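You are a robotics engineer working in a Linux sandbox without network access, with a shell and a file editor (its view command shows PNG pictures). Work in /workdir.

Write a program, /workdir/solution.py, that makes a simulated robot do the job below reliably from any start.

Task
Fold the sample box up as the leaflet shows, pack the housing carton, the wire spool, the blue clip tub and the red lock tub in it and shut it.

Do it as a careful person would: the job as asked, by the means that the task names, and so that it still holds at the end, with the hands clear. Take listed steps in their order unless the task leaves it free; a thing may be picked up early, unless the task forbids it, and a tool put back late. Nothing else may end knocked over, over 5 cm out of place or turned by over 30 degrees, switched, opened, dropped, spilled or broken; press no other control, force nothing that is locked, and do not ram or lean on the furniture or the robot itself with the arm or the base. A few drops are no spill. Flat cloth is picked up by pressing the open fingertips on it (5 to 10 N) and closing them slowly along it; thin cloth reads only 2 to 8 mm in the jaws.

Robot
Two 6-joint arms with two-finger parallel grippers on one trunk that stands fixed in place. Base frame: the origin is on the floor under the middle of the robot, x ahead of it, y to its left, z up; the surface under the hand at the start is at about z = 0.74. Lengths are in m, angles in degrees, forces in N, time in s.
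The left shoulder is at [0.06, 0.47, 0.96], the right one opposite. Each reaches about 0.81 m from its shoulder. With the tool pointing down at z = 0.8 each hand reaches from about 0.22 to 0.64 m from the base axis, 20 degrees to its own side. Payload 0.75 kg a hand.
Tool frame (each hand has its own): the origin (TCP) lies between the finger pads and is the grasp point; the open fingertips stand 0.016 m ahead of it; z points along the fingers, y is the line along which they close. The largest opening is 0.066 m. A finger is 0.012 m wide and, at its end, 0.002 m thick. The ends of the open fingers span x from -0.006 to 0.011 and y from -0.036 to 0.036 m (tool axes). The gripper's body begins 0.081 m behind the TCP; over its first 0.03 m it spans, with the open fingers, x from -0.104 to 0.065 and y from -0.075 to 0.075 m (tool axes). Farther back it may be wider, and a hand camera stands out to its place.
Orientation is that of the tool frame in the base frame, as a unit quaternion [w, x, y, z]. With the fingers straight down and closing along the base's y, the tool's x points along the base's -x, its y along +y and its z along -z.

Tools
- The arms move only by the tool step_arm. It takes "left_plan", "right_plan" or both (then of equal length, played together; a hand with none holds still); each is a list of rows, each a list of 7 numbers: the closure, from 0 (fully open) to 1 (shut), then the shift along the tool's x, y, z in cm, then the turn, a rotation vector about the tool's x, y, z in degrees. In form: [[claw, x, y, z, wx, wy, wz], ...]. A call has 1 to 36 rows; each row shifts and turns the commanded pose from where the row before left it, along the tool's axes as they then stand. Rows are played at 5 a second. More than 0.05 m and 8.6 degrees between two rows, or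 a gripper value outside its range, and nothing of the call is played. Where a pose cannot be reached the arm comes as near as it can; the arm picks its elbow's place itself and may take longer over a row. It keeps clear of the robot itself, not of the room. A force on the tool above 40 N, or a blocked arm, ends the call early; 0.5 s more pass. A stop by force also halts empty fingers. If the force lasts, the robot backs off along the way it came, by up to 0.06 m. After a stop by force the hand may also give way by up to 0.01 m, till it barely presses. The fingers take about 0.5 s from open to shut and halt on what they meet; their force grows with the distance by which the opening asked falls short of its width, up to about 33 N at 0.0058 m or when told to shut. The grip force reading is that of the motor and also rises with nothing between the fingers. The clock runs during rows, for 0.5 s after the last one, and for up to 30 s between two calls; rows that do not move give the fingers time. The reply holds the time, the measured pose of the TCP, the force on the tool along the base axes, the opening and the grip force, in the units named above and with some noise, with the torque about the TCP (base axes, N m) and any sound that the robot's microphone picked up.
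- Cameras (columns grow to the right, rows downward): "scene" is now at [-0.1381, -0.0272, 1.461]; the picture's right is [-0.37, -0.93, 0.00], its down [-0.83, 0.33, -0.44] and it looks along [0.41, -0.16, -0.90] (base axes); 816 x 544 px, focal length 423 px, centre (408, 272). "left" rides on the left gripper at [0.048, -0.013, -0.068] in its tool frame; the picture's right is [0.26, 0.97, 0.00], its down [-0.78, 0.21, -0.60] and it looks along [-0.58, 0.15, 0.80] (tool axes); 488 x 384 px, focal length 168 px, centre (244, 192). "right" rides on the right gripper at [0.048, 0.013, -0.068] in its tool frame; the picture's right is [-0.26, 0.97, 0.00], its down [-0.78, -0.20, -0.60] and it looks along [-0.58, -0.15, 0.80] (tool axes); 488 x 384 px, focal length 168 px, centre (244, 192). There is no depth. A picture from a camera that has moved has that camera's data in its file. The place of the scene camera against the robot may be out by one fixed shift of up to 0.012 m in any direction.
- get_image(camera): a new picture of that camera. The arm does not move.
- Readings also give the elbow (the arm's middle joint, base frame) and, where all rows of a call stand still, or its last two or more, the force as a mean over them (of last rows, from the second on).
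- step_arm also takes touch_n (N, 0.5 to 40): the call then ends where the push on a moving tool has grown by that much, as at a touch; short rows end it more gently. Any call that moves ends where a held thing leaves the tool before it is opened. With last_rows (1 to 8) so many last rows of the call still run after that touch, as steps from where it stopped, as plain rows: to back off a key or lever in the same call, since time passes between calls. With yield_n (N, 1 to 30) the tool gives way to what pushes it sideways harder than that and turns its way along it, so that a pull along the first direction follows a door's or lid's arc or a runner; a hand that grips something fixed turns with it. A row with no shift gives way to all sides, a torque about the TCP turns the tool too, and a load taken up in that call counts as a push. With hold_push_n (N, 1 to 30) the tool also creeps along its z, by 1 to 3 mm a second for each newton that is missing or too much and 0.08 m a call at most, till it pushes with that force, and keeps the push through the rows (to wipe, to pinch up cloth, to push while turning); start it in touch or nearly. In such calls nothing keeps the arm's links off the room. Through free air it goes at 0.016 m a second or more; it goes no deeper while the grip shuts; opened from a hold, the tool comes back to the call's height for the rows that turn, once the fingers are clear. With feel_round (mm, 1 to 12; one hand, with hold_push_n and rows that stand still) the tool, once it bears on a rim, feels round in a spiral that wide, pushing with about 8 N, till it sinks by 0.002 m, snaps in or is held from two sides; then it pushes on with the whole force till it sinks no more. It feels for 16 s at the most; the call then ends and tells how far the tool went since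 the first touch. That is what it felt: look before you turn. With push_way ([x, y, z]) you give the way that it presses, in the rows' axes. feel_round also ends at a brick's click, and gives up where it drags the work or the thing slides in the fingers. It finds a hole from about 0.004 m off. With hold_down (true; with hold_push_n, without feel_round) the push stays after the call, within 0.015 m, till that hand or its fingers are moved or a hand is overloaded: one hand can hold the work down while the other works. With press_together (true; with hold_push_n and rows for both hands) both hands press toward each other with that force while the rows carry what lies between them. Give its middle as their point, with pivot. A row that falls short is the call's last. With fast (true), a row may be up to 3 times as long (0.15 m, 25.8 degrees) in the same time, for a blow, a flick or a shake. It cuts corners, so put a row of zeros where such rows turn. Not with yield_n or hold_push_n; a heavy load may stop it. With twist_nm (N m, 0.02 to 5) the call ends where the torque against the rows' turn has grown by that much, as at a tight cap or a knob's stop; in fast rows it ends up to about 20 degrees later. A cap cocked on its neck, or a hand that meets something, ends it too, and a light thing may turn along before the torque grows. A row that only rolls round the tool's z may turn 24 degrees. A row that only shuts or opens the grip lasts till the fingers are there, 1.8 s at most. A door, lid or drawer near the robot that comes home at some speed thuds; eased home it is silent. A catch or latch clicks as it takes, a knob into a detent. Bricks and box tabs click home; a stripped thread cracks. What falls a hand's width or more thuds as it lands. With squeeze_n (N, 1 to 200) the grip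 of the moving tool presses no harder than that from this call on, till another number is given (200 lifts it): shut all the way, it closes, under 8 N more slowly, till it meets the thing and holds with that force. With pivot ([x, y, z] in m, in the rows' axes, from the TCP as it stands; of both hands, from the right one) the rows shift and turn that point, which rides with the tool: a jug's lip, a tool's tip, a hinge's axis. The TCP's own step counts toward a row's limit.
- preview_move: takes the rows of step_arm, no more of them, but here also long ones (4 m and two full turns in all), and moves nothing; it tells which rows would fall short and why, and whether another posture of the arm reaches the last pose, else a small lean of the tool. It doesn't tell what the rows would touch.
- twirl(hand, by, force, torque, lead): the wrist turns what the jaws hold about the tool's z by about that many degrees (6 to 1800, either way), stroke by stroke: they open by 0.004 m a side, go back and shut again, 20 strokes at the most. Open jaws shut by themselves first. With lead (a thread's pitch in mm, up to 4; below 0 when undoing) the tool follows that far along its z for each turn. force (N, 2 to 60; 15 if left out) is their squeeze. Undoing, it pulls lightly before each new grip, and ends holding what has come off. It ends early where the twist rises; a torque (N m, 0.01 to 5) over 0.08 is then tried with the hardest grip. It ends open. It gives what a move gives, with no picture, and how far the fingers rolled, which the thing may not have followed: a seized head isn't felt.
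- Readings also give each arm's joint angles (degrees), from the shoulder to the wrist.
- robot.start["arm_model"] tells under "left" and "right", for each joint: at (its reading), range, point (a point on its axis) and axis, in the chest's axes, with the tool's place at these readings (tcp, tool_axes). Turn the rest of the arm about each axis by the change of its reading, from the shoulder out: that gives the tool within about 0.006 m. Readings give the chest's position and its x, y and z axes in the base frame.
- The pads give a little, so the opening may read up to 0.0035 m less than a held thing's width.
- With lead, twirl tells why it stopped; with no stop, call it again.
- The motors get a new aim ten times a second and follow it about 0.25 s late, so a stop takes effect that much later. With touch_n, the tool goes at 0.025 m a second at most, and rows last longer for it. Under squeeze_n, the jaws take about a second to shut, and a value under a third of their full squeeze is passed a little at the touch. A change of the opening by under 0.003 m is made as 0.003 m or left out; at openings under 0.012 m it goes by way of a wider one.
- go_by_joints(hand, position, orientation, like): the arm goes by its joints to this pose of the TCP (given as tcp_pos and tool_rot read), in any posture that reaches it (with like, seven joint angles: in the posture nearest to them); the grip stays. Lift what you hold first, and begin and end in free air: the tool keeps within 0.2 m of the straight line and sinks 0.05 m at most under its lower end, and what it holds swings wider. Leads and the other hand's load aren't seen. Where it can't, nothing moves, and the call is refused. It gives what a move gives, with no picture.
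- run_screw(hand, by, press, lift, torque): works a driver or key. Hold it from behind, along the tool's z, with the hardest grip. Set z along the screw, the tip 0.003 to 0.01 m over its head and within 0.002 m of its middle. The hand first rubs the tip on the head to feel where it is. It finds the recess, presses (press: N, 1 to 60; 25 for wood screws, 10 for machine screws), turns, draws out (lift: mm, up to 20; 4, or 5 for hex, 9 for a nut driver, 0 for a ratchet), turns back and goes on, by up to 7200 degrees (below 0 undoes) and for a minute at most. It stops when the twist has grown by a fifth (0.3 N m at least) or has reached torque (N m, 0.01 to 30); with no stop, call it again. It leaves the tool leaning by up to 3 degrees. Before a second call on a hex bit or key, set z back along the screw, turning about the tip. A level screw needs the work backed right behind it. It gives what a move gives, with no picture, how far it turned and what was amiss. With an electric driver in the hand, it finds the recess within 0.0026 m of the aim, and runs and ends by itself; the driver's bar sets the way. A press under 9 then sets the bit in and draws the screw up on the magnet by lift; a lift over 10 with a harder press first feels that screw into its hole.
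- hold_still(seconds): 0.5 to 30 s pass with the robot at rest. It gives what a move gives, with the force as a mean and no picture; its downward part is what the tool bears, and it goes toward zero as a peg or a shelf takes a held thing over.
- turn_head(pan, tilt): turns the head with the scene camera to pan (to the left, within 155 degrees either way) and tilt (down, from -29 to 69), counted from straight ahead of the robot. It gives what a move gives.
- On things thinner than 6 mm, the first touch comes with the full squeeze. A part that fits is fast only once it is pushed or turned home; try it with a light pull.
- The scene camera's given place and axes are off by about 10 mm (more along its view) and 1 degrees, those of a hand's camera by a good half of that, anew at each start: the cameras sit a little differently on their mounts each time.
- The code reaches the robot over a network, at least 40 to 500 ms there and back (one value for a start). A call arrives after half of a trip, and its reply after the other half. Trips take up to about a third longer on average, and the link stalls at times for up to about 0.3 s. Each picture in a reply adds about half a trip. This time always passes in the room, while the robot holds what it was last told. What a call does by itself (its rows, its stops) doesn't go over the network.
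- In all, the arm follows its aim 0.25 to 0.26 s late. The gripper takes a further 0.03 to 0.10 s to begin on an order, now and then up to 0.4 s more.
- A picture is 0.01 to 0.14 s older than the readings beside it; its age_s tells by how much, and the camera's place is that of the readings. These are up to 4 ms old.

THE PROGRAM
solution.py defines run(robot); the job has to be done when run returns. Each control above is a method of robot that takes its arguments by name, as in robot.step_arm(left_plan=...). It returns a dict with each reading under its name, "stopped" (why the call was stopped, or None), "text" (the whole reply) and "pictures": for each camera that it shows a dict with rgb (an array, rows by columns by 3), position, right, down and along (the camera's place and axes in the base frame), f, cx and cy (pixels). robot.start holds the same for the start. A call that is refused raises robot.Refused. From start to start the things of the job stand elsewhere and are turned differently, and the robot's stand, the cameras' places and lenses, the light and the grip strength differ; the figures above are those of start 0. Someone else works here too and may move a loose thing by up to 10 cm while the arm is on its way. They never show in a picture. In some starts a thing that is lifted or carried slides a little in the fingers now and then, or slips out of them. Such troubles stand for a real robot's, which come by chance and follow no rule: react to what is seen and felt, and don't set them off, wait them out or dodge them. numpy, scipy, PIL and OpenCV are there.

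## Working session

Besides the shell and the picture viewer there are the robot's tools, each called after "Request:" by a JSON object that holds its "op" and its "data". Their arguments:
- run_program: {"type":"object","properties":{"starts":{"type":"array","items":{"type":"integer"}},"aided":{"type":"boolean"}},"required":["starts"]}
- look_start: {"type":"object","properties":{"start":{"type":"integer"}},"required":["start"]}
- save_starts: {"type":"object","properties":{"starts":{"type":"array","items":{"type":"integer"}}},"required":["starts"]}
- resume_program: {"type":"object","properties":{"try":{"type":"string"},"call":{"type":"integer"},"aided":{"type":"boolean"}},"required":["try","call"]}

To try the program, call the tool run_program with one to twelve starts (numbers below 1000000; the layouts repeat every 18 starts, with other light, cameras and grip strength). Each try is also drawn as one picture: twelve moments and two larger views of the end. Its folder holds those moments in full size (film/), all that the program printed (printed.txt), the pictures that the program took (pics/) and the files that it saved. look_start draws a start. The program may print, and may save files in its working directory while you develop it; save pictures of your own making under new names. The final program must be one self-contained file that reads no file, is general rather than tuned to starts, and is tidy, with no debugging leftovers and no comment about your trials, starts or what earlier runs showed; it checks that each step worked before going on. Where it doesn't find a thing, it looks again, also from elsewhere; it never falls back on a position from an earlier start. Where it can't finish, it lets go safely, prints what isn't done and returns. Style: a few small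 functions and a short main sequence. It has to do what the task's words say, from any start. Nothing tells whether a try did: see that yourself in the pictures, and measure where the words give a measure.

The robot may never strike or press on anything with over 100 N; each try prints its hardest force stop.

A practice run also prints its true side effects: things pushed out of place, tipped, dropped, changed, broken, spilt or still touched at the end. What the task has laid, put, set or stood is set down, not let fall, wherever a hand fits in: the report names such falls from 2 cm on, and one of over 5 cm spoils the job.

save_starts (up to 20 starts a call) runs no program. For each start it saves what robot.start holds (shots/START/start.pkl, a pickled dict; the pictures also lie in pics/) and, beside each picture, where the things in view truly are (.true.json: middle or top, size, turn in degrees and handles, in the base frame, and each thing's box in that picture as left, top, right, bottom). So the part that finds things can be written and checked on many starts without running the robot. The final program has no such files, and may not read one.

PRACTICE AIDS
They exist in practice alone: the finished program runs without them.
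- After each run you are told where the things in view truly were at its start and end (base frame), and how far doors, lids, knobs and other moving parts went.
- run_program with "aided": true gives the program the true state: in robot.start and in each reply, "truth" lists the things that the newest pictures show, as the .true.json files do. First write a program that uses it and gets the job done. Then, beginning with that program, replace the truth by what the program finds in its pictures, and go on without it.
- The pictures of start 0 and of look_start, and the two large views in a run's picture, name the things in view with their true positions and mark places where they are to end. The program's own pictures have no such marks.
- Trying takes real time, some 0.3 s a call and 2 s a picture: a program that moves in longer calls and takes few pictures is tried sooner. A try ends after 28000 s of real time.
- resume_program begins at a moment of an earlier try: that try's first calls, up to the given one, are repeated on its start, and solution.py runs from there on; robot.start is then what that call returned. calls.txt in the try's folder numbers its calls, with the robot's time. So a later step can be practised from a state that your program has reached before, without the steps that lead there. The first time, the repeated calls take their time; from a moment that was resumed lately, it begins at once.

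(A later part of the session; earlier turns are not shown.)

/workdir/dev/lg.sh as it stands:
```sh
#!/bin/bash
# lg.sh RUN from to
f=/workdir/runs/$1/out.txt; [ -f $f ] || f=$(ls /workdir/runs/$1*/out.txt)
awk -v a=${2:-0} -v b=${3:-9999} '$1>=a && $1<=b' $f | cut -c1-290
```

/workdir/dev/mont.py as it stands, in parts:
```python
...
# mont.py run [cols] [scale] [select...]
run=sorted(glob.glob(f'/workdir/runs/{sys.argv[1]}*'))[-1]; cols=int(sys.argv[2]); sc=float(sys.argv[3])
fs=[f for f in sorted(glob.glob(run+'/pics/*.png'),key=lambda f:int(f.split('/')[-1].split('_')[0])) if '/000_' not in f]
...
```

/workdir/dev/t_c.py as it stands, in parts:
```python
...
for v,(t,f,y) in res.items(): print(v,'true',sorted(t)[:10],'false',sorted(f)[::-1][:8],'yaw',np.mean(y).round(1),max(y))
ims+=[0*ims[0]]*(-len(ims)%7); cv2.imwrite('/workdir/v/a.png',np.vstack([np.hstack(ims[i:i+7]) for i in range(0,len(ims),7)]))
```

Request:
{"op": "run_program", "data": {"starts": [21,40,59,78,101,125]}}

```text
start 21: the program ran to its end; ended at 1014 s after 446 calls; force stops 0; side effects: none; picture: runs/079_start21/film.png
truly, at the start (base frame, m): sample box middle [0.35, -0.116, 0.741], turned -158.0 degrees; housing carton middle [0.304, 0.216, 0.751], turned 91.0 degrees; sample box inside top [0.351, -0.117, 0.743], turned -158.0 degrees; wire spool middle [0.548, 0.074, 0.751], turned 131.0 degrees; blue clip tub middle [0.396, 0.13, 0.751], turned -26.0 degrees; red lock tub middle [0.436, 0.231, 0.751], turned -134.0 degrees; sample box front wall middle [0.311, -0.018, 0.741], turned to -0.0 degrees (shut 90.0, open 0.0); sample box wall top middle [0.301, 0.007, 0.741], turned to -0.0 degrees (shut 90.0, open 0.0); sample box right front ear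 middle [0.208, -0.057, 0.741], turned to -0.0 degrees (shut 90.0, open 0.0); sample box inner wall middle [0.291, 0.031, 0.741], turned to 0.0 degrees (shut 90.0, open 0.0); black test lead middle [0.348, 0.329, 0.743]; sample box right side middle [0.248, -0.157, 0.741], turned to 0.0 degrees (shut 90.0, open 0.0); black lead plug middle [0.467, 0.306, 0.746], turned -90.0 degrees; sample box left front ear middle [0.412, 0.025, 0.741], turned to -0.0 degrees (shut 90.0, open 0.0); black lead plug middle [0.467, 0.352, 0.746], turned -90.0 degrees; sample box left side middle [0.453, -0.075, 0.741], turned to 0.0 degrees (shut 90.0, open 0.0)
truly, at the end (base frame, m): sample box middle [0.341, -0.031, 0.741], turned 177.0 degrees; housing carton middle [0.371, -0.063, 0.754], turned 88.0 degrees; sample box inside top [0.34, -0.033, 0.743], turned 177.0 degrees; wire spool middle [0.307, -0.059, 0.754], turned 77.0 degrees; blue clip tub middle [0.373, -0.001, 0.754], turned -73.0 degrees; red lock tub middle [0.309, 0.004, 0.754], turned 165.0 degrees; red test lead middle [0.348, 0.427, 0.743]; black test lead middle [0.348, 0.329, 0.743]; red lead plug middle [0.467, 0.404, 0.746], turned -90.0 degrees; red lead plug middle [0.467, 0.45, 0.746], turned -90.0 degrees; black lead plug middle [0.467, 0.352, 0.746], turned -90.0 degrees; green lead plug middle [0.467, 0.502, 0.746], turned -90.0 degrees; black lead plug middle [0.467, 0.306, 0.746], turned -90.0 degrees; orange t-shirt middle [0.411, -0.649, 0.77], its own corners (two of the hem, then the upper outer ends) [[0.357, -0.667, 0.741], [0.369, -0.604, 0.741], [0.398, -0.553, 0.741], [0.457, -0.671, 0.745]], the middle of its top edge [0.4, -0.596, 0.771], 21% lying open; sample box right back ear middle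 [0.276, -0.106, 0.765], turned to 89.8 degrees (shut 90.0, open 0.0); sample box back wall middle [0.336, -0.113, 0.765], turned to 87.3 degrees (shut 90.0, open 0.0)
truly, parts that move: sample box front wall turns from 90 (shut) to 0 (open) degrees: -0 at the start, -2.2 to 91 on the way, 89.4 at the end; sample box wall top turns from 90 (shut) to 0 (open) degrees: -0 at the start, -0.3 to 97.6 on the way, 88.6 at the end; sample box right front ear turns from 90 (shut) to 0 (open) degrees: -0 at the start, -21.5 to 145.6 on the way, 89.6 at the end; sample box inner wall turns from 90 (shut) to 0 (open) degrees: 0 at the start, 0 to 108.2 on the way, 90.5 at the end; sample box right side turns from 90 (shut) to 0 (open) degrees: 0 at the start, 0 to 145.8 on the way, 89.2 at the end; sample box left front ear turns from 90 (shut) to 0 (open) degrees: -0 at the start, -11.4 to 143.2 on the way, 83.7 at the end; sample box left side turns from 90 (shut) to 0 (open) degrees: 0 at the start, 0 to 141.7 on the way, 89.2 at the end; sample box back wall turns from 90 (shut) to 0 (open) degrees: -0 at the start, -1.7 to 90.5 on the way, 87.3 at the end
Trouble: the right hand lost the card
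Trouble: the left hand lost the card
The box is folded, packed and shut.

start 40: the program ran to its end; ended at 867 s after 370 calls; force stops 0; side effects: none; picture: runs/079_start40/film.png
truly, at the start (base frame, m): sample box middle [0.421, -0.126, 0.741], turned 159.0 degrees; housing carton middle [0.322, 0.191, 0.751], turned 9.0 degrees; sample box inside top [0.42, -0.128, 0.743], turned 159.0 degrees; wire spool middle [0.37, 0.294, 0.751], turned -61.0 degrees; blue clip tub middle [0.543, 0.116, 0.751], turned 141.0 degrees; red lock tub middle [0.508, 0.218, 0.751], turned 77.0 degrees; black test lead middle [0.348, 0.379, 0.743]; sample box right side middle [0.318, -0.086, 0.741], turned to 0.0 degrees (shut 90.0, open 0.0); black lead plug middle [0.467, 0.356, 0.746], turned -90.0 degrees; sample box right front ear middle [0.358, 0.014, 0.741], turned to -0.0 degrees (shut 90.0, open 0.0); sample box right back ear middle [0.28, -0.184, 0.741], turned to 0.0 degrees (shut 90.0, open 0.0); black lead plug middle [0.467, 0.402, 0.746], turned -90.0 degrees; sample box front wall middle [0.459, -0.028, 0.741], turned to -0.0 degrees (shut 90.0, open 0.0); red test lead middle [0.348, 0.477, 0.743]; sample box wall top middle [0.469, -0.003, 0.741], turned to -0.0 degrees (shut 90.0, open 0.0); sample box back wall middle [0.383, -0.224, 0.741], turned to -0.0 degrees (shut 90.0, open 0.0)
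truly, at the end (base frame, m): sample box middle [0.341, -0.024, 0.741], turned 177.0 degrees; housing carton middle [0.369, -0.058, 0.754], turned -92.0 degrees; sample box inside top [0.34, -0.025, 0.743], turned 177.0 degrees; wire spool middle [0.306, -0.055, 0.754], turned -125.0 degrees; blue clip tub middle [0.373, 0.006, 0.754], turned 83.0 degrees; red lock tub middle [0.31, 0.009, 0.754], turned 12.0 degrees; black test lead middle [0.348, 0.379, 0.743]; red test lead middle [0.348, 0.477, 0.743]; orange t-shirt middle [0.411, -0.599, 0.77], its own corners (two of the hem, then the upper outer ends) [[0.357, -0.617, 0.741], [0.369, -0.554, 0.741], [0.398, -0.503, 0.741], [0.457, -0.621, 0.745]], the middle of its top edge [0.4, -0.546, 0.771], 21% lying open; black lead plug middle [0.467, 0.402, 0.746], turned -90.0 degrees; red lead plug middle [0.467, 0.454, 0.746], turned -90.0 degrees; black lead plug middle [0.467, 0.356, 0.746], turned -90.0 degrees; red lead plug middle [0.467, 0.5, 0.746], turned -90.0 degrees; green lead plug middle [0.467, 0.552, 0.746], turned -90.0 degrees; sample box right back ear middle [0.276, -0.099, 0.765], turned to 89.4 degrees (shut 90.0, open 0.0)
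truly, parts that move: sample box right side turns from 90 (shut) to 0 (open) degrees: 0 at the start, 0 to 146.1 on the way, 89.2 at the end; sample box right front ear turns from 90 (shut) to 0 (open) degrees: -0 at the start, -22.2 to 145.5 on the way, 89.6 at the end; sample box right back ear turns from 90 (shut) to 0 (open) degrees: 0 at the start, -22.6 to 158.4 on the way, 89.4 at the end; sample box front wall turns from 90 (shut) to 0 (open) degrees: -0 at the start, -2.6 to 91 on the way, 89.4 at the end; sample box wall top turns from 90 (shut) to 0 (open) degrees: -0 at the start, -0.3 to 96.9 on the way, 88.5 at the end; sample box back wall turns from 90 (shut) to 0 (open) degrees: -0 at the start, -3.3 to 90.5 on the way, 87.3 at the end; sample box inner wall turns from 90 (shut) to 0 (open) degrees: 0 at the start, 0 to 109.6 on the way, 90.6 at the end; sample box lid flap turns from 90 (shut) to 0 (open) degrees: 0 at the start, -18.3 to 125.6 on the way, 86.9 at the end
The box is folded, packed and shut.

start 59: the program ran to its end; ended at 905 s after 402 calls; force stops 1, the hardest at 40 N; side effects: none; picture: runs/079_start59/film.png
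truly, at the start (base frame, m): sample box middle [0.42, -0.222, 0.741], turned 165.0 degrees; housing carton middle [0.499, 0.229, 0.751], turned 120.0 degrees; sample box inside top [0.419, -0.224, 0.743], turned 165.0 degrees; wire spool middle [0.309, 0.235, 0.751], turned -68.0 degrees; blue clip tub middle [0.288, 0.085, 0.751], turned -121.0 degrees; red lock tub middle [0.376, 0.114, 0.751], turned 26.0 degrees; black lead plug middle [0.467, 0.306, 0.746], turned -90.0 degrees; black test lead middle [0.348, 0.329, 0.743]; sample box right side middle [0.313, -0.195, 0.741], turned to 0.0 degrees (shut 90.0, open 0.0); black lead plug middle [0.467, 0.352, 0.746], turned -90.0 degrees; sample box front wall middle [0.446, -0.12, 0.741], turned to -0.0 degrees (shut 90.0, open 0.0); sample box right front ear middle [0.34, -0.091, 0.741], turned to -0.0 degrees (shut 90.0, open 0.0); sample box wall top middle [0.453, -0.094, 0.741], turned to -0.0 degrees (shut 90.0, open 0.0); sample box back wall middle [0.393, -0.324, 0.741], turned to -0.0 degrees (shut 90.0, open 0.0); sample box right back ear middle [0.287, -0.296, 0.741], turned to 0.0 degrees (shut 90.0, open 0.0); sample box inner wall middle [0.459, -0.069, 0.741], turned to 0.0 degrees (shut 90.0, open 0.0)
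truly, at the end (base frame, m): sample box middle [0.348, -0.04, 0.741], turned 178.0 degrees; housing carton middle [0.379, -0.073, 0.754], turned 89.0 degrees; sample box inside top [0.348, -0.042, 0.743], turned 178.0 degrees; wire spool middle [0.316, -0.075, 0.754], turned -118.0 degrees; blue clip tub middle [0.38, -0.01, 0.754], turned -151.0 degrees; red lock tub middle [0.315, -0.009, 0.754], turned -15.0 degrees; red test lead middle [0.348, 0.427, 0.743]; black test lead middle [0.348, 0.329, 0.743]; red lead plug middle [0.467, 0.404, 0.746], turned -90.0 degrees; red lead plug middle [0.467, 0.45, 0.746], turned -90.0 degrees; black lead plug middle [0.467, 0.352, 0.746], turned -90.0 degrees; green lead plug middle [0.467, 0.502, 0.746], turned -90.0 degrees; black lead plug middle [0.467, 0.306, 0.746], turned -90.0 degrees; orange t-shirt middle [0.411, -0.649, 0.77], its own corners (two of the hem, then the upper outer ends) [[0.357, -0.667, 0.741], [0.369, -0.604, 0.741], [0.399, -0.552, 0.741], [0.457, -0.67, 0.745]], the middle of its top edge [0.4, -0.596, 0.771], 21% lying open; sample box right back ear middle [0.286, -0.116, 0.765], turned to 90.0 degrees (shut 90.0, open 0.0); sample box back wall middle [0.346, -0.122, 0.765], turned to 88.3 degrees (shut 90.0, open 0.0)
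truly, parts that move: sample box right side turns from 90 (shut) to 0 (open) degrees: 0 at the start, 0 to 146.5 on the way, 90.5 at the end; sample box front wall turns from 90 (shut) to 0 (open) degrees: -0 at the start, -1.7 to 90.8 on the way, 89.4 at the end; sample box right front ear turns from 90 (shut) to 0 (open) degrees: -0 at the start, -23.3 to 145.2 on the way, 89.6 at the end; sample box wall top turns from 90 (shut) to 0 (open) degrees: -0 at the start, -0.3 to 97.9 on the way, 89.4 at the end; sample box back wall turns from 90 (shut) to 0 (open) degrees: -0 at the start, -3.6 to 90.5 on the way, 88.3 at the end; sample box right back ear turns from 90 (shut) to 0 (open) degrees: 0 at the start, -23.6 to 157.3 on the way, 90 at the end; sample box inner wall turns from 90 (shut) to 0 (open) degrees: 0 at the start, 0 to 109.5 on the way, 89.8 at the end; sample box left side turns from 90 (shut) to 0 (open) degrees: 0 at the start, 0 to 143.3 on the way, 89.2 at the end
Trouble: stopped in row 1 (right hand): the force on the tool passed its limit at 40 N (the readings are from after the stop); the commanded pose is now the measured one
The box is folded, packed and shut.

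start 78: the program ran to its end; ended at 840 s after 388 calls; force stops 1, the hardest at 40 N; side effects: none; picture: runs/079_start78/film.png
truly, at the start (base frame, m): sample box middle [0.395, -0.155, 0.741], turned -153.0 degrees; housing carton middle [0.492, 0.177, 0.751], turned -29.0 degrees; sample box inside top [0.396, -0.156, 0.743], turned -153.0 degrees; wire spool middle [0.499, 0.044, 0.751], turned -35.0 degrees; blue clip tub middle [0.578, 0.235, 0.751], turned -132.0 degrees; red lock tub middle [0.326, 0.135, 0.751], turned -49.0 degrees; sample box front wall middle [0.348, -0.061, 0.741], turned to -0.0 degrees (shut 90.0, open 0.0); sample box wall top middle [0.336, -0.037, 0.741], turned to -0.0 degrees (shut 90.0, open 0.0); sample box right front ear middle [0.249, -0.108, 0.741], turned to -0.0 degrees (shut 90.0, open 0.0); sample box inner wall middle [0.324, -0.013, 0.741], turned to 0.0 degrees (shut 90.0, open 0.0); sample box right side middle [0.296, -0.204, 0.741], turned to 0.0 degrees (shut 90.0, open 0.0); sample box left front ear middle [0.445, -0.01, 0.741], turned to -0.0 degrees (shut 90.0, open 0.0); sample box left side middle [0.494, -0.106, 0.741], turned to 0.0 degrees (shut 90.0, open 0.0); sample box back wall middle [0.442, -0.249, 0.741], turned to -0.0 degrees (shut 90.0, open 0.0); sample box right back ear middle [0.344, -0.298, 0.741], turned to 0.0 degrees (shut 90.0, open 0.0); black test lead middle [0.398, 0.379, 0.743]
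truly, at the end (base frame, m): sample box middle [0.338, -0.028, 0.741], turned 179.0 degrees; housing carton middle [0.37, -0.061, 0.754], turned -92.0 degrees; sample box inside top [0.338, -0.03, 0.743], turned 179.0 degrees; wire spool middle [0.303, -0.062, 0.754], turned -101.0 degrees; blue clip tub middle [0.369, 0.0, 0.754], turned 162.0 degrees; red lock tub middle [0.305, 0.001, 0.754], turned -88.0 degrees; black test lead middle [0.398, 0.379, 0.743]; red test lead middle [0.398, 0.477, 0.743]; orange t-shirt middle [0.461, -0.599, 0.77], its own corners (two of the hem, then the upper outer ends) [[0.407, -0.617, 0.741], [0.419, -0.554, 0.741], [0.448, -0.503, 0.741], [0.507, -0.621, 0.745]], the middle of its top edge [0.45, -0.546, 0.771], 21% lying open; black lead plug middle [0.517, 0.402, 0.746], turned -90.0 degrees; red lead plug middle [0.517, 0.454, 0.746], turned -90.0 degrees; black lead plug middle [0.517, 0.356, 0.746], turned -90.0 degrees; red lead plug middle [0.517, 0.5, 0.746], turned -90.0 degrees; sample box right back ear middle [0.276, -0.105, 0.765], turned to 89.4 degrees (shut 90.0, open 0.0); sample box back wall middle [0.336, -0.111, 0.765], turned to 87.3 degrees (shut 90.0, open 0.0)
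truly, parts that move: sample box front wall turns from 90 (shut) to 0 (open) degrees: -0 at the start, -1.4 to 91 on the way, 89.4 at the end; sample box wall top turns from 90 (shut) to 0 (open) degrees: -0 at the start, -0.3 to 97.8 on the way, 89.8 at the end; sample box right front ear turns from 90 (shut) to 0 (open) degrees: -0 at the start, -23.4 to 145.2 on the way, 89.6 at the end; sample box inner wall turns from 90 (shut) to 0 (open) degrees: 0 at the start, 0 to 108 on the way, 89.3 at the end; sample box right side turns from 90 (shut) to 0 (open) degrees: 0 at the start, 0 to 146.6 on the way, 89.3 at the end; sample box left front ear turns from 90 (shut) to 0 (open) degrees: -0 at the start, -10.6 to 143.5 on the way, 89.6 at the end; sample box left side turns from 90 (shut) to 0 (open) degrees: 0 at the start, 0 to 141.4 on the way, 89.3 at the end; sample box back wall turns from 90 (shut) to 0 (open) degrees: -0 at the start, -3.7 to 90.5 on the way, 87.3 at the end
The box is folded, packed and shut.

start 101: the program ran to its end; ended at 845 s after 391 calls; force stops 0; side effects: none; picture: runs/079_start101/film.png
truly, at the start (base frame, m): sample box middle [0.38, -0.273, 0.741], turned 149.0 degrees; housing carton middle [0.543, 0.16, 0.751], turned 7.0 degrees; sample box inside top [0.379, -0.275, 0.743], turned 149.0 degrees; wire spool middle [0.308, 0.141, 0.751], turned -15.0 degrees; blue clip tub middle [0.362, 0.002, 0.751], turned 57.0 degrees; red lock tub middle [0.276, -0.046, 0.751], turned -47.0 degrees; sample box right front ear middle [0.34, -0.125, 0.741], turned to -0.0 degrees (shut 90.0, open 0.0); black lead plug middle [0.417, 0.256, 0.746], turned -90.0 degrees; black test lead middle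 [0.298, 0.279, 0.743]; sample box inner wall middle [0.461, -0.137, 0.741], turned to 0.0 degrees (shut 90.0, open 0.0); sample box right side middle [0.285, -0.217, 0.741], turned to 0.0 degrees (shut 90.0, open 0.0); sample box front wall middle [0.434, -0.183, 0.741], turned to -0.0 degrees (shut 90.0, open 0.0); black lead plug middle [0.417, 0.302, 0.746], turned -90.0 degrees; sample box wall top middle [0.448, -0.16, 0.741], turned to -0.0 degrees (shut 90.0, open 0.0); sample box back wall middle [0.327, -0.364, 0.741], turned to -0.0 degrees (shut 90.0, open 0.0); sample box right back ear middle [0.232, -0.308, 0.741], turned to 0.0 degrees (shut 90.0, open 0.0)
truly, at the end (base frame, m): sample box middle [0.333, -0.034, 0.741], turned 179.0 degrees; housing carton middle [0.362, -0.07, 0.754], turned -91.0 degrees; sample box inside top [0.333, -0.036, 0.743], turned 179.0 degrees; wire spool middle [0.298, -0.071, 0.754], turned -54.0 degrees; blue clip tub middle [0.363, -0.008, 0.754], turned 22.0 degrees; red lock tub middle [0.299, -0.008, 0.754], turned -51.0 degrees; red test lead middle [0.298, 0.377, 0.743]; black test lead middle [0.298, 0.279, 0.743]; red lead plug middle [0.417, 0.4, 0.746], turned -90.0 degrees; green lead plug middle [0.417, 0.452, 0.746], turned -90.0 degrees; red lead plug middle [0.417, 0.354, 0.746], turned -90.0 degrees; black lead plug middle [0.417, 0.302, 0.746], turned -90.0 degrees; black lead plug middle [0.417, 0.256, 0.746], turned -90.0 degrees; sample box right back ear middle [0.271, -0.111, 0.765], turned to 89.4 degrees (shut 90.0, open 0.0); orange t-shirt middle [0.361, -0.699, 0.77], its own corners (two of the hem, then the upper outer ends) [[0.307, -0.717, 0.741], [0.319, -0.654, 0.741], [0.349,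 -0.602, 0.741], [0.407, -0.72, 0.745]], the middle of its top edge [0.35, -0.646, 0.771], 21% lying open; sample box back wall middle [0.331, -0.117, 0.765], turned to 87.3 degrees (shut 90.0, open 0.0)
truly, parts that move: sample box right front ear turns from 90 (shut) to 0 (open) degrees: -0 at the start, -21.1 to 146 on the way, 89.6 at the end; sample box inner wall turns from 90 (shut) to 0 (open) degrees: 0 at the start, 0 to 109.6 on the way, 90.2 at the end; sample box right side turns from 90 (shut) to 0 (open) degrees: 0 at the start, 0 to 145.7 on the way, 89.2 at the end; sample box front wall turns from 90 (shut) to 0 (open) degrees: -0 at the start, -2.4 to 90.9 on the way, 89.4 at the end; sample box wall top turns from 90 (shut) to 0 (open) degrees: -0 at the start, -0.4 to 97.4 on the way, 89 at the end; sample box back wall turns from 90 (shut) to 0 (open) degrees: -0 at the start, -2.1 to 90.5 on the way, 87.3 at the end; sample box right back ear turns from 90 (shut) to 0 (open) degrees: 0 at the start, -21.5 to 157.2 on the way, 89.4 at the end; sample box left side turns from 90 (shut) to 0 (open) degrees: 0 at the start, 0 to 143.2 on the way, 89.2 at the end
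The box is folded, packed and shut.

start 125: the program ran to its end; ended at 837 s after 374 calls; force stops 0; side effects: none; picture: runs/079_start125/film.png
truly, at the start (base frame, m): sample box middle [0.405, -0.088, 0.741], turned -167.0 degrees; housing carton middle [0.526, 0.156, 0.751], turned 96.0 degrees; sample box inside top [0.406, -0.09, 0.743], turned -167.0 degrees; wire spool middle [0.642, 0.203, 0.751], turned 96.0 degrees; blue clip tub middle [0.338, 0.178, 0.751], turned 103.0 degrees; red lock tub middle [0.302, 0.339, 0.751], turned -3.0 degrees; black lead plug middle [0.467, 0.406, 0.746], turned -90.0 degrees; black test lead middle [0.348, 0.429, 0.743]; black lead plug middle [0.467, 0.452, 0.746], turned -90.0 degrees; sample box right side middle [0.298, -0.113, 0.741], turned to 0.0 degrees (shut 90.0, open 0.0); sample box right front ear middle [0.274, -0.009, 0.741], turned to -0.0 degrees (shut 90.0, open 0.0); red lead plug middle [0.467, 0.504, 0.746], turned -90.0 degrees; sample box front wall middle [0.381, 0.014, 0.741], turned to -0.0 degrees (shut 90.0, open 0.0); sample box right back ear middle [0.323, -0.215, 0.741], turned to 0.0 degrees (shut 90.0, open 0.0); sample box wall top middle [0.375, 0.041, 0.741], turned to -0.0 degrees (shut 90.0, open 0.0); sample box inner wall middle [0.369, 0.066, 0.741], turned to 0.0 degrees (shut 90.0, open 0.0)
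truly, at the end (base frame, m): sample box middle [0.341, -0.028, 0.741], turned 176.0 degrees; housing carton middle [0.368, -0.06, 0.754], turned 86.0 degrees; sample box inside top [0.341, -0.03, 0.743], turned 176.0 degrees; wire spool middle [0.304, -0.057, 0.754], turned 24.0 degrees; blue clip tub middle [0.372, -0.001, 0.754], turned 55.0 degrees; red lock tub middle [0.311, 0.006, 0.754], turned -68.0 degrees; black test lead middle [0.348, 0.429, 0.743]; red test lead middle [0.348, 0.527, 0.743]; orange t-shirt middle [0.411, -0.549, 0.77], its own corners (two of the hem, then the upper outer ends) [[0.357, -0.567, 0.741], [0.369, -0.504, 0.741], [0.398, -0.453, 0.741], [0.457, -0.571, 0.745]], the middle of its top edge [0.4, -0.496, 0.771], 21% lying open; black lead plug middle [0.467, 0.406, 0.746], turned -90.0 degrees; black lead plug middle [0.467, 0.452, 0.746], turned -90.0 degrees; red lead plug middle [0.467, 0.504, 0.746], turned -90.0 degrees; red lead plug middle [0.467, 0.55, 0.746], turned -90.0 degrees; sample box right back ear middle [0.275, -0.102, 0.765], turned to 89.4 degrees (shut 90.0, open 0.0); green lead plug middle [0.467, 0.602, 0.746], turned -90.0 degrees; sample box back wall middle [0.335, -0.111, 0.765], turned to 87.3 degrees (shut 90.0, open 0.0)
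truly, parts that move: sample box right side turns from 90 (shut) to 0 (open) degrees: 0 at the start, 0 to 145.4 on the way, 89.2 at the end; sample box right front ear turns from 90 (shut) to 0 (open) degrees: -0 at the start, -20.4 to 146 on the way, 89.6 at the end; sample box front wall turns from 90 (shut) to 0 (open) degrees: -0 at the start, -3 to 90.9 on the way, 89.4 at the end; sample box right back ear turns from 90 (shut) to 0 (open) degrees: 0 at the start, -20.7 to 157.9 on the way, 89.4 at the end; sample box wall top turns from 90 (shut) to 0 (open) degrees: -0 at the start, -0.3 to 97.6 on the way, 89.3 at the end; sample box inner wall turns from 90 (shut) to 0 (open) degrees: 0 at the start, 0 to 109.7 on the way, 89.8 at the end; sample box back wall turns from 90 (shut) to 0 (open) degrees: -0 at the start, -1.6 to 90.5 on the way, 87.3 at the end; sample box left side turns from 90 (shut) to 0 (open) degrees: 0 at the start, 0 to 141.4 on the way, 89.2 at the end
Trouble: the hand missed the housing carton
The box is folded, packed and shut.
```

```bash
cd /workdir; ls runs/079_start21 runs/079_start21/pics | head -20; ls runs/079_start21/pics/*.png | wc -l; head -5 runs/079_start21/calls.txt | cut -c1-300; grep -n "ffe=" runs/071_start12/out.txt | cut -c1-170 | tail -32
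```

```text
runs/079_start21:
calls.txt
film
film.png
pics
printed.txt
solution.py

runs/079_start21/pics:
000_left.json
000_left.png
000_right.json
000_right.png
000_scene.json
000_scene.png
005_scene.json
005_scene.png
007_right.json
007_right.png
010_right.json
104
1 1.4 s turn_head
2 3.0 s go_by_joints
3 5.2 s go_by_joints
4 5.3 s get_image
5 10.1 s go_by_joints
83:98 roll r 65,-60,14 e -2,-3,-1 g2/22 F10 fs=136 ffe=-2 fbe=-2 @=337,-80,-4
139:166 grasp l 83,109,21 e -1,2,-4 g2/23 F4 fs=87 ffe=1 @=345,-27,0
140:168 roll l 63,43,24 e -4,-3,-1 g2/23 F13 ffe=143 back=-2 lid=2 @=344,-27,0(2, 0)
141:169 roll l 48,77,23 e -5,-0,-3 g2/23 F24 ffe=84 back=0 lid=0 @=344,-27,0
189:228 roll_fro l -6,71,64 e -3,-4,2 g38/0 F14 ffe=112 nfe=115 front=94 top=18 inner=12
191:230 roll_fro l -5,74,48 e -2,-4,4 g52/2 F13 fs=80 ffe=102 nfe=102 front=92 top=50
192:231 roll_fro l -4,77,35 e -2,-0,1 g52/3 F14 fs=90 ns=90 ffe=100 nfe=100 front=86 top=88
193:232 tuck_fro l -0,61,32 e 3,-0,5 g41/1 F20 ns=92 ffe=95 nfe=98 top=92 inner=17
194:233 tuck_fro l -2,67,17 e 0,0,0 g34/0 F1 ns=89 ffe=90 nfe=90 front=88 inner=54 stopped in row 3 (left hand): the held thing left the tool; the comman
202:239 release l -1,75,68 e 2,1,-1 g60/0 F8 fs=80 ns=80 ffe=84 nfe=84 front=50 top=54 inner=52
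229:273 fit scene s0.95 -2.9,-3.5,-0.5 -0.1,0.1,-1.4 ffe=90/84
230:275 fit l s0.94 -3.3,-4.0,0.2 0.1,-0.1,-1.1 ffe=90/84
232:278 fit l s0.64 -3.8,-3.8,-0.1 0.0,0.0,-1.3 ffe=90/84
241:288 fit r s0.74 -4.9,-2.8,-0.8 -0.1,0.2,-0.5 ffe=90/84 back=31/-2
244:292 fit r s0.80 -3.0,1.0,0.3 -0.0,0.1,-1.0 ffe=90/84 back=32/-2
250:300 fit r s0.80 -5.2,-2.6,0.1 0.0,0.0,-1.0 ffe=90/84 back=32/-2 flap=2/-7
255:305 fit r s0.84 -5.5,-1.0,-0.1 0.0,0.1,-0.6 ffe=90/84 back=31/-2 flap=0/-7
257:308 fit r s0.57 -5.3,0.1,-1.1 -0.1,0.2,-0.7 ffe=90/84 back=31/-2 flap=0/-7
263:316 fit r s0.82 -6.0,-1.4,-0.1 0.0,0.1,-0.4 fs=85/89 ffe=90/84 back=32/-2 flap=-2/-7
266:319 fit r s0.78 -6.3,1.4,2.1 0.3,0.1,-0.6 fs=85/89 ffe=90/84 flap=-2/-7
273:327 fit r s0.80 -5.9,-2.0,0.2 0.0,0.0,-0.8 fs=85/89 ffe=90/84 back=16/32 lid=6/12
280:334 fit scene s0.93 -4.7,-3.5,0.6 -0.2,-0.0,-1.2 ffe=90/84 back=16/10 lid=6/12
281:336 fit l s0.92 -3.2,-3.8,-0.2 -0.0,-0.0,-1.0 ffe=90/84 back=16/10 lid=6/12
323:374 fit scene s0.91 -4.0,-4.1,0.7 -0.3,-0.1,-1.7 ffe=90/84 back=16/10 lid=6/11
324:376 fit l s0.94 -3.3,-4.7,0.1 -0.0,-0.0,-1.0 ffe=90/84 back=16/10 lid=6/11
339:397 fit r s0.91 -6.3,-5.2,-0.4 -0.1,0.1,-1.0 ffe=90/84
```

View /workdir/runs/079_start21/film.png

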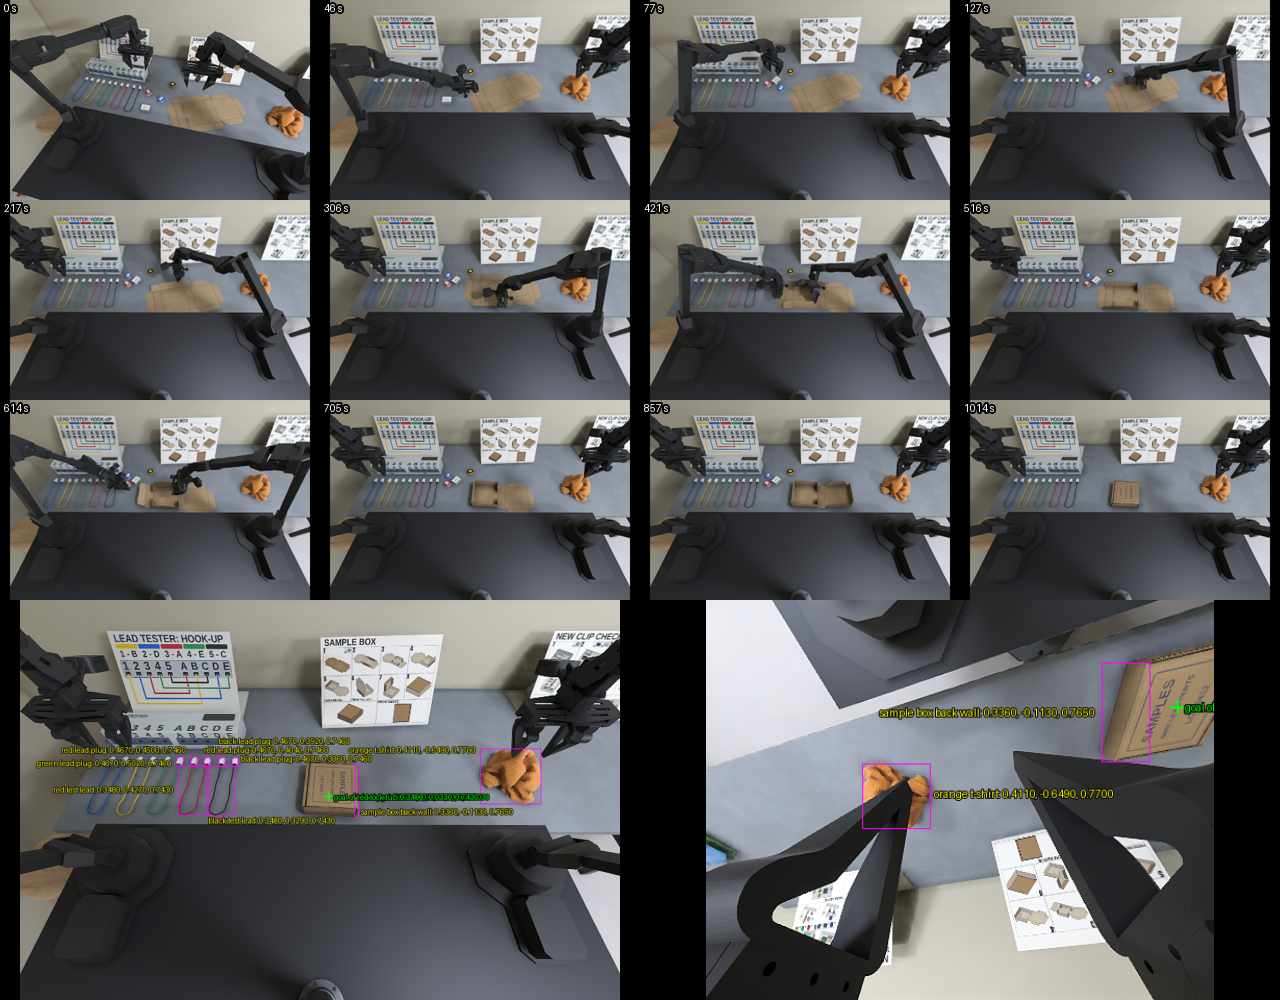

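```bash
cd /workdir; ls runs/079_start21/pics/*.png | xargs -n1 basename | tr '\n' ' '; echo; sed -n '225,330p' runs/079_start21/calls.txt | awk '{printf "%s:%s:%s ", $1,$2,substr($4,1,4)}'; cat runs/079_start21/pics/$(ls runs/079_start21/pics | grep left.json | tail -1)
```

```text
000_left.png 000_right.png 000_scene.png 005_scene.png 007_right.png 010_right.png 012_right.png 015_right.png 017_right.png 020_right.png 024_left.png 026_left.png 029_left.png 031_left.png 034_left.png 036_left.png 039_scene.png 040_scene.png 041_scene.png 042_scene.png 045_left.png 056_left.png 068_right.png 072_scene.png 075_right.png 087_right.png 097_right.png 104_right.png 114_right.png 121_right.png 129_right.png 135_scene.png 137_right.png 139_scene.png 142_right.png 146_scene.png 149_right.png 157_right.png 159_scene.png 162_right.png 172_right.png 181_right.png 190_right.png 198_right.png 200_scene.png 201_scene.png 203_right.png 205_right.png 207_right.png 209_right.png 213_left.png 215_left.png 217_left.png 219_left.png 221_scene.png 222_scene.png 225_left.png 229_right.png 236_right.png 239_right.png 246_right.png 249_right.png 256_right.png 259_right.png 266_right.png 270_scene.png 273_right.png 277_left.png 284_left.png 287_left.png 294_left.png 298_scene.png 302_right.png 309_right.png 314_right.png 331_scene.png 333_left.png 335_scene.png 339_right.png 356_left.png 360_scene.png 362_left.png 365_left.png 375_right.png 380_right.png 388_right.png 393_right.png 397_right.png 405_right.png 408_right.png 417_right.png 424_scene.png 426_left.png 429_left.png 435_left.png 438_left.png 444_left.png 448_left.png 454_left.png 457_left.png 463_left.png 465_scene.png 467_left.png 489_right.png 
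225:498.6:step 226:502.8:step 227:506.4:step 228:508.9:step 229:509.1:get_ 230:511.2:step 231:513.7:go_b 232:515.9:go_b 233:516.1:get_ 234:519.8:go_b 235:520.9:step 236:521.1:get_ 237:523.8:step 238:526.2:go_b 239:527.1:step 240:527.3:get_ 241:531.0:step 242:539.0:step 243:542.6:step 244:546.0:step 245:548.5:step 246:548.7:get_ 247:551.2:go_b 248:552.6:step 249:552.9:get_ 250:557.1:step 251:565.0:step 252:568.7:step 253:572.1:step 254:575.0:step 255:575.2:get_ 256:577.5:step 257:579.7:go_b 258:582.1:go_b 259:582.3:get_ 260:585.9:go_b 261:588.0:go_b 262:588.9:step 263:589.0:get_ 264:592.6:step 265:595.1:step 266:597.2:step 267:600.0:step 268:605.5:step 269:608.2:step 270:608.4:get_ 271:609.6:go_b 272:612.4:go_b 273:613.5:step 274:613.7:get_ 275:616.4:step 276:621.5:step 277:623.6:step 278:624.9:step 279:626.0:step 280:627.2:step 281:628.7:step 282:630.0:step 283:631.1:step 284:632.1:step 285:634.2:step 286:637.3:step 287:639.2:step 288:641.1:step 289:643.4:go_b 290:645.7:go_b 291:645.9:get_ 292:652.6:go_b 293:652.8:get_ 294:656.3:go_b 295:656.5:get_ 296:660.0:go_b 297:662.4:go_b 298:663.6:step 299:663.7:get_ 300:666.4:step 301:671.2:step 302:672.5:step 303:673.8:step 304:674.9:step 305:676.2:step 306:678.4:step 307:680.5:step 308:682.0:step 309:684.0:step 310:685.1:step 311:687.6:step 312:689.7:step 313:692.0:go_b 314:693.3:go_b 315:693.5:get_ 316:701.2:step 317:703.0:step 318:705.2:go_b 319:705.4:get_ 320:708.8:go_b 321:709.0:get_ 322:710.5:go_b 323:711.4:step 324:711.6:get_ 325:715.1:step 326:717.9:step 327:720.0:go_b 328:723.6:step 329:727.3:step 330:732.3:step {"position": [0.2332, -0.0128, 1.0289], "right": [-0.1711, 0.9851, 0.0185], "down": [0.7865, 0.1253, 0.6047], "along": [0.5934, 0.118, -0.7962], "f": 167.8, "cx": 244.0, "cy": 192.0, "age_s": 0.047}
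```

```bash
cd /workdir; cat > dev/tile.py <<'P'
import sys,cv2,numpy as np,glob
R=glob.glob(f'/workdir/runs/{sys.argv[1]}*')[0]; sc=float(sys.argv[2]); ims=[]
for n in sys.argv[3:]:
    f=glob.glob(f'{R}/pics/{int(n):03d}_*.png')[0]; im=cv2.imread(f)
    if 'scene' in f: im=im[120:312,280:524]; im=cv2.resize(im,(488,384),interpolation=cv2.INTER_CUBIC)
    im=cv2.resize((255*(im/255.)**.75).astype('u1'),None,fx=sc,fy=sc,interpolation=cv2.INTER_CUBIC); cv2.putText(im,n,(4,16),0,.55,(0,255,255),2); ims.append(im)
c=int(1500//ims[0].shape[1]); ims+=[0*ims[0]]*(-len(ims)%c)
cv2.imwrite('/workdir/v/a.png',np.vstack([np.hstack(ims[i:i+c]) for i in range(0,len(ims),c)]))
P
python3 dev/tile.py 079_start21 1.5 333 356 365 429 467 360
```

```text
(no output)
```

View /workdir/v/a.png

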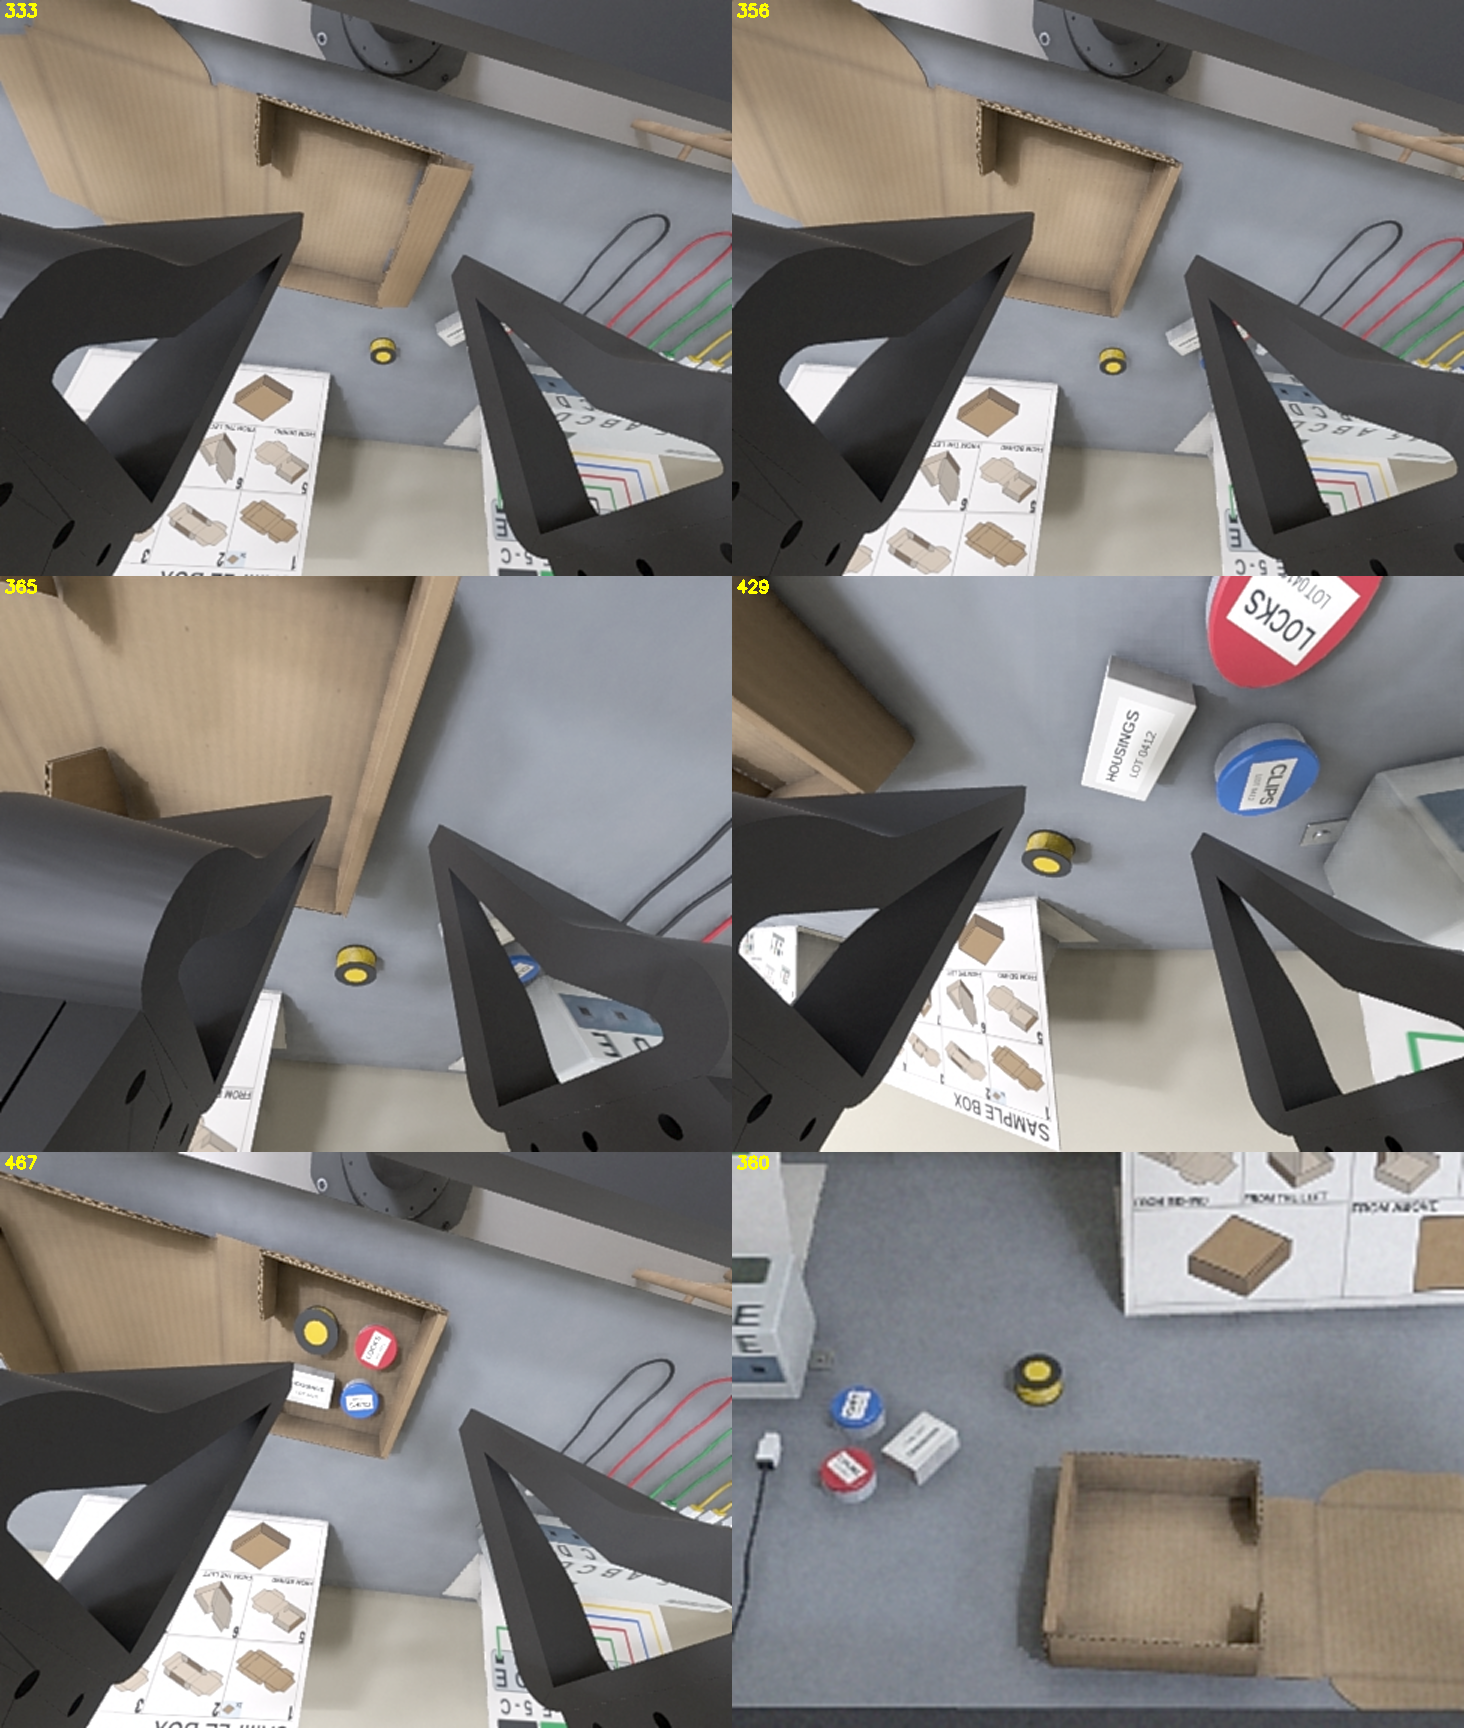

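```bash
cd /workdir; python3 dev/tile.py 079_start21 1.5 429 438 448 457 339 333 ; python3 - <<'P'
import cv2,numpy as np,glob
R='/workdir/runs/079_start21/pics/'
ims=[]
for n,(x,y) in [('429_left',(0,0)),('438_left',(0,0)),('448_left',(0,0)),('457_left',(0,0)),('339_right',(120,0)),('333_left',(150,40))]:
    im=cv2.imread(R+n+'.png')[y:y+180,x:x+244]; im=cv2.resize((255*np.clip(im/200.,0,1)**.6).astype('u1'),None,fx=3,fy=3,interpolation=cv2.INTER_CUBIC); cv2.putText(im,n,(4,16),0,.55,(0,255,255),2); ims.append(im)
cv2.imwrite('/workdir/v/a.png',np.vstack([np.hstack(ims[i:i+2]) for i in range(0,6,2)]))
P
bash dev/lg.sh 071_start12 226 272 | cut -c1-170
```

```text
226 pin r -8,-41,3 e -3,-2,2 g0/16 F18 
227 roll_fro l -2,108,75 e -0,-3,2 g0/18 F9 front=65 top=6 inner=5 @=345,-29,-0
228 roll_fro l -6,71,64 e -3,-4,2 g38/0 F14 ffe=112 nfe=115 front=94 top=18 inner=12
229 roll_fro l -6,69,59 e -3,-5,6 g46/2 F14 fs=78 top=30
230 roll_fro l -5,74,48 e -2,-4,4 g52/2 F13 fs=80 ffe=102 nfe=102 front=92 top=50
231 roll_fro l -4,77,35 e -2,-0,1 g52/3 F14 fs=90 ns=90 ffe=100 nfe=100 front=86 top=88
232 tuck_fro l -0,61,32 e 3,-0,5 g41/1 F20 ns=92 ffe=95 nfe=98 top=92 inner=17
233 tuck_fro l -2,67,17 e 0,0,0 g34/0 F1 ns=89 ffe=90 nfe=90 front=88 inner=54 stopped in row 3 (left hand): the held thing left the tool; the comman
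234 tuck_fro r -8,-41,3 e -2,-2,1 r -1,-1,2 g0/16 F26 inner=52 @=346,-29,-0
235 tuck_fro l -4,66,17 e -0,2,-4 g34/2 F7 
236 tuck_fro l -8,68,8 e -4,1,-5 g30/1 F14 top=97 inner=61
237 tuck_fro l -8,67,9 e -6,-3,-3 g20/12 F25 top=85 inner=80 @=345,-27,-0
238 tuck_fro l -8,70,9 e -5,-3,0 g15/16 F13 fs=88 top=74 inner=98
238 TROUBLE the left hand lost the card holds<tuck_front<fold_front<attempt
238 LET GO
239 release l -1,75,68 e 2,1,-1 g60/0 F8 fs=80 ns=80 ffe=84 nfe=84 front=50 top=54 inner=52
240 let_go l -1,75,157 e 2,2,-2 g60/0 F7 
241 let_go r -6,-40,88 e -1,1,-3 g0/16 F8 
244 fit scene s0.65 -2.5,-3.1,-1.1 -0.2,0.1,-1.4 nfe=78/84 front=27/50 top=0/54 inner=0/52
246 fit l s0.91 -3.1,-3.1,-0.0 0.1,0.0,-0.9 nfe=78/84 top=49/54 inner=56/52
248 fit scene s0.92 -3.2,-2.7,-0.8 -0.3,0.1,-1.3 nfe=78/84 top=50/54 inner=57/52
251 pin r -5,-39,82 e -1,-0,0 g60/0 F6 
252 fit r s0.90 -3.7,-2.6,0.2 -0.2,-0.2,-1.2 nfe=78/84 top=49/54 inner=56/52
253 pin r -5,-40,3 e -0,-2,1 g0/18 F21 
254 roll_fro l 1,62,40 e 3,1,1 g50/1 F11 fs=82 ns=82 nfe=94 front=82 top=45
255 tuck_fro l -2,64,23 e 0,0,0 g40/0 F8 fs=87 ns=87 nfe=89 front=85 top=62 inner=70 stopped in row 3 (left hand): the held thing left the tool; the comman
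256 tuck_fro r -5,-40,3 e -0,-1,1 r -1,-1,2 g0/18 F25 
257 tuck_fro l -5,65,21 e -2,4,-5 g41/1 F16 inner=73
258 tuck_fro l -6,68,13 e -4,5,-9 g35/1 F14 front=88 top=75 inner=78 @=345,-26,-0
259 tuck_fro l -7,70,4 e -5,4,-9 g31/0 F14 top=78 inner=85
260 tuck_fro l -8,69,4 e -5,-2,-8 g18/3 F20 inner=92
261 tuck_fro l -7,73,4 e -5,-1,-5 g9/18 F19 front=90 top=70 inner=110
262 seat_tab l -3,78,24 e -2,1,-5 g22/0 F8 top=74 inner=104 @=344,-23,-0
263 seat_tab l -1,79,10 e -0,3,-2 g22/1 F8 fs=89 ns=89 top=81 inner=99 @=344,-22,-0 heard: click, click
263 seat_tab r -4,-48,3 e -0,-4,1 r -1,-0,2 g0/18 F27  heard: click, click
264 seat_tab l -3,72,12 e -1,2,-2 g22/0 F15 
265 release l -5,72,73 e -3,2,-1 g60/0 F7 
266 unpin r -7,-46,99 e -2,1,-3 g0/18 F9 @=345,-19,-0
269 fit l s0.60 -6.8,-4.7,-0.8 0.1,0.2,-0.5 fs=80/89 ns=77/89 nfe=78/90 inner=92/99
270 fold_fro l -7,73,50 e -1,0,2 g0/18 F34 nfe=91 top=89 inner=90
271 fold_fro l -18,73,107 e -1,1,-1 g60/0 F7 @=355,-19,-1
271 ===== 8 fold the back wall, the wings and the flap 598
```

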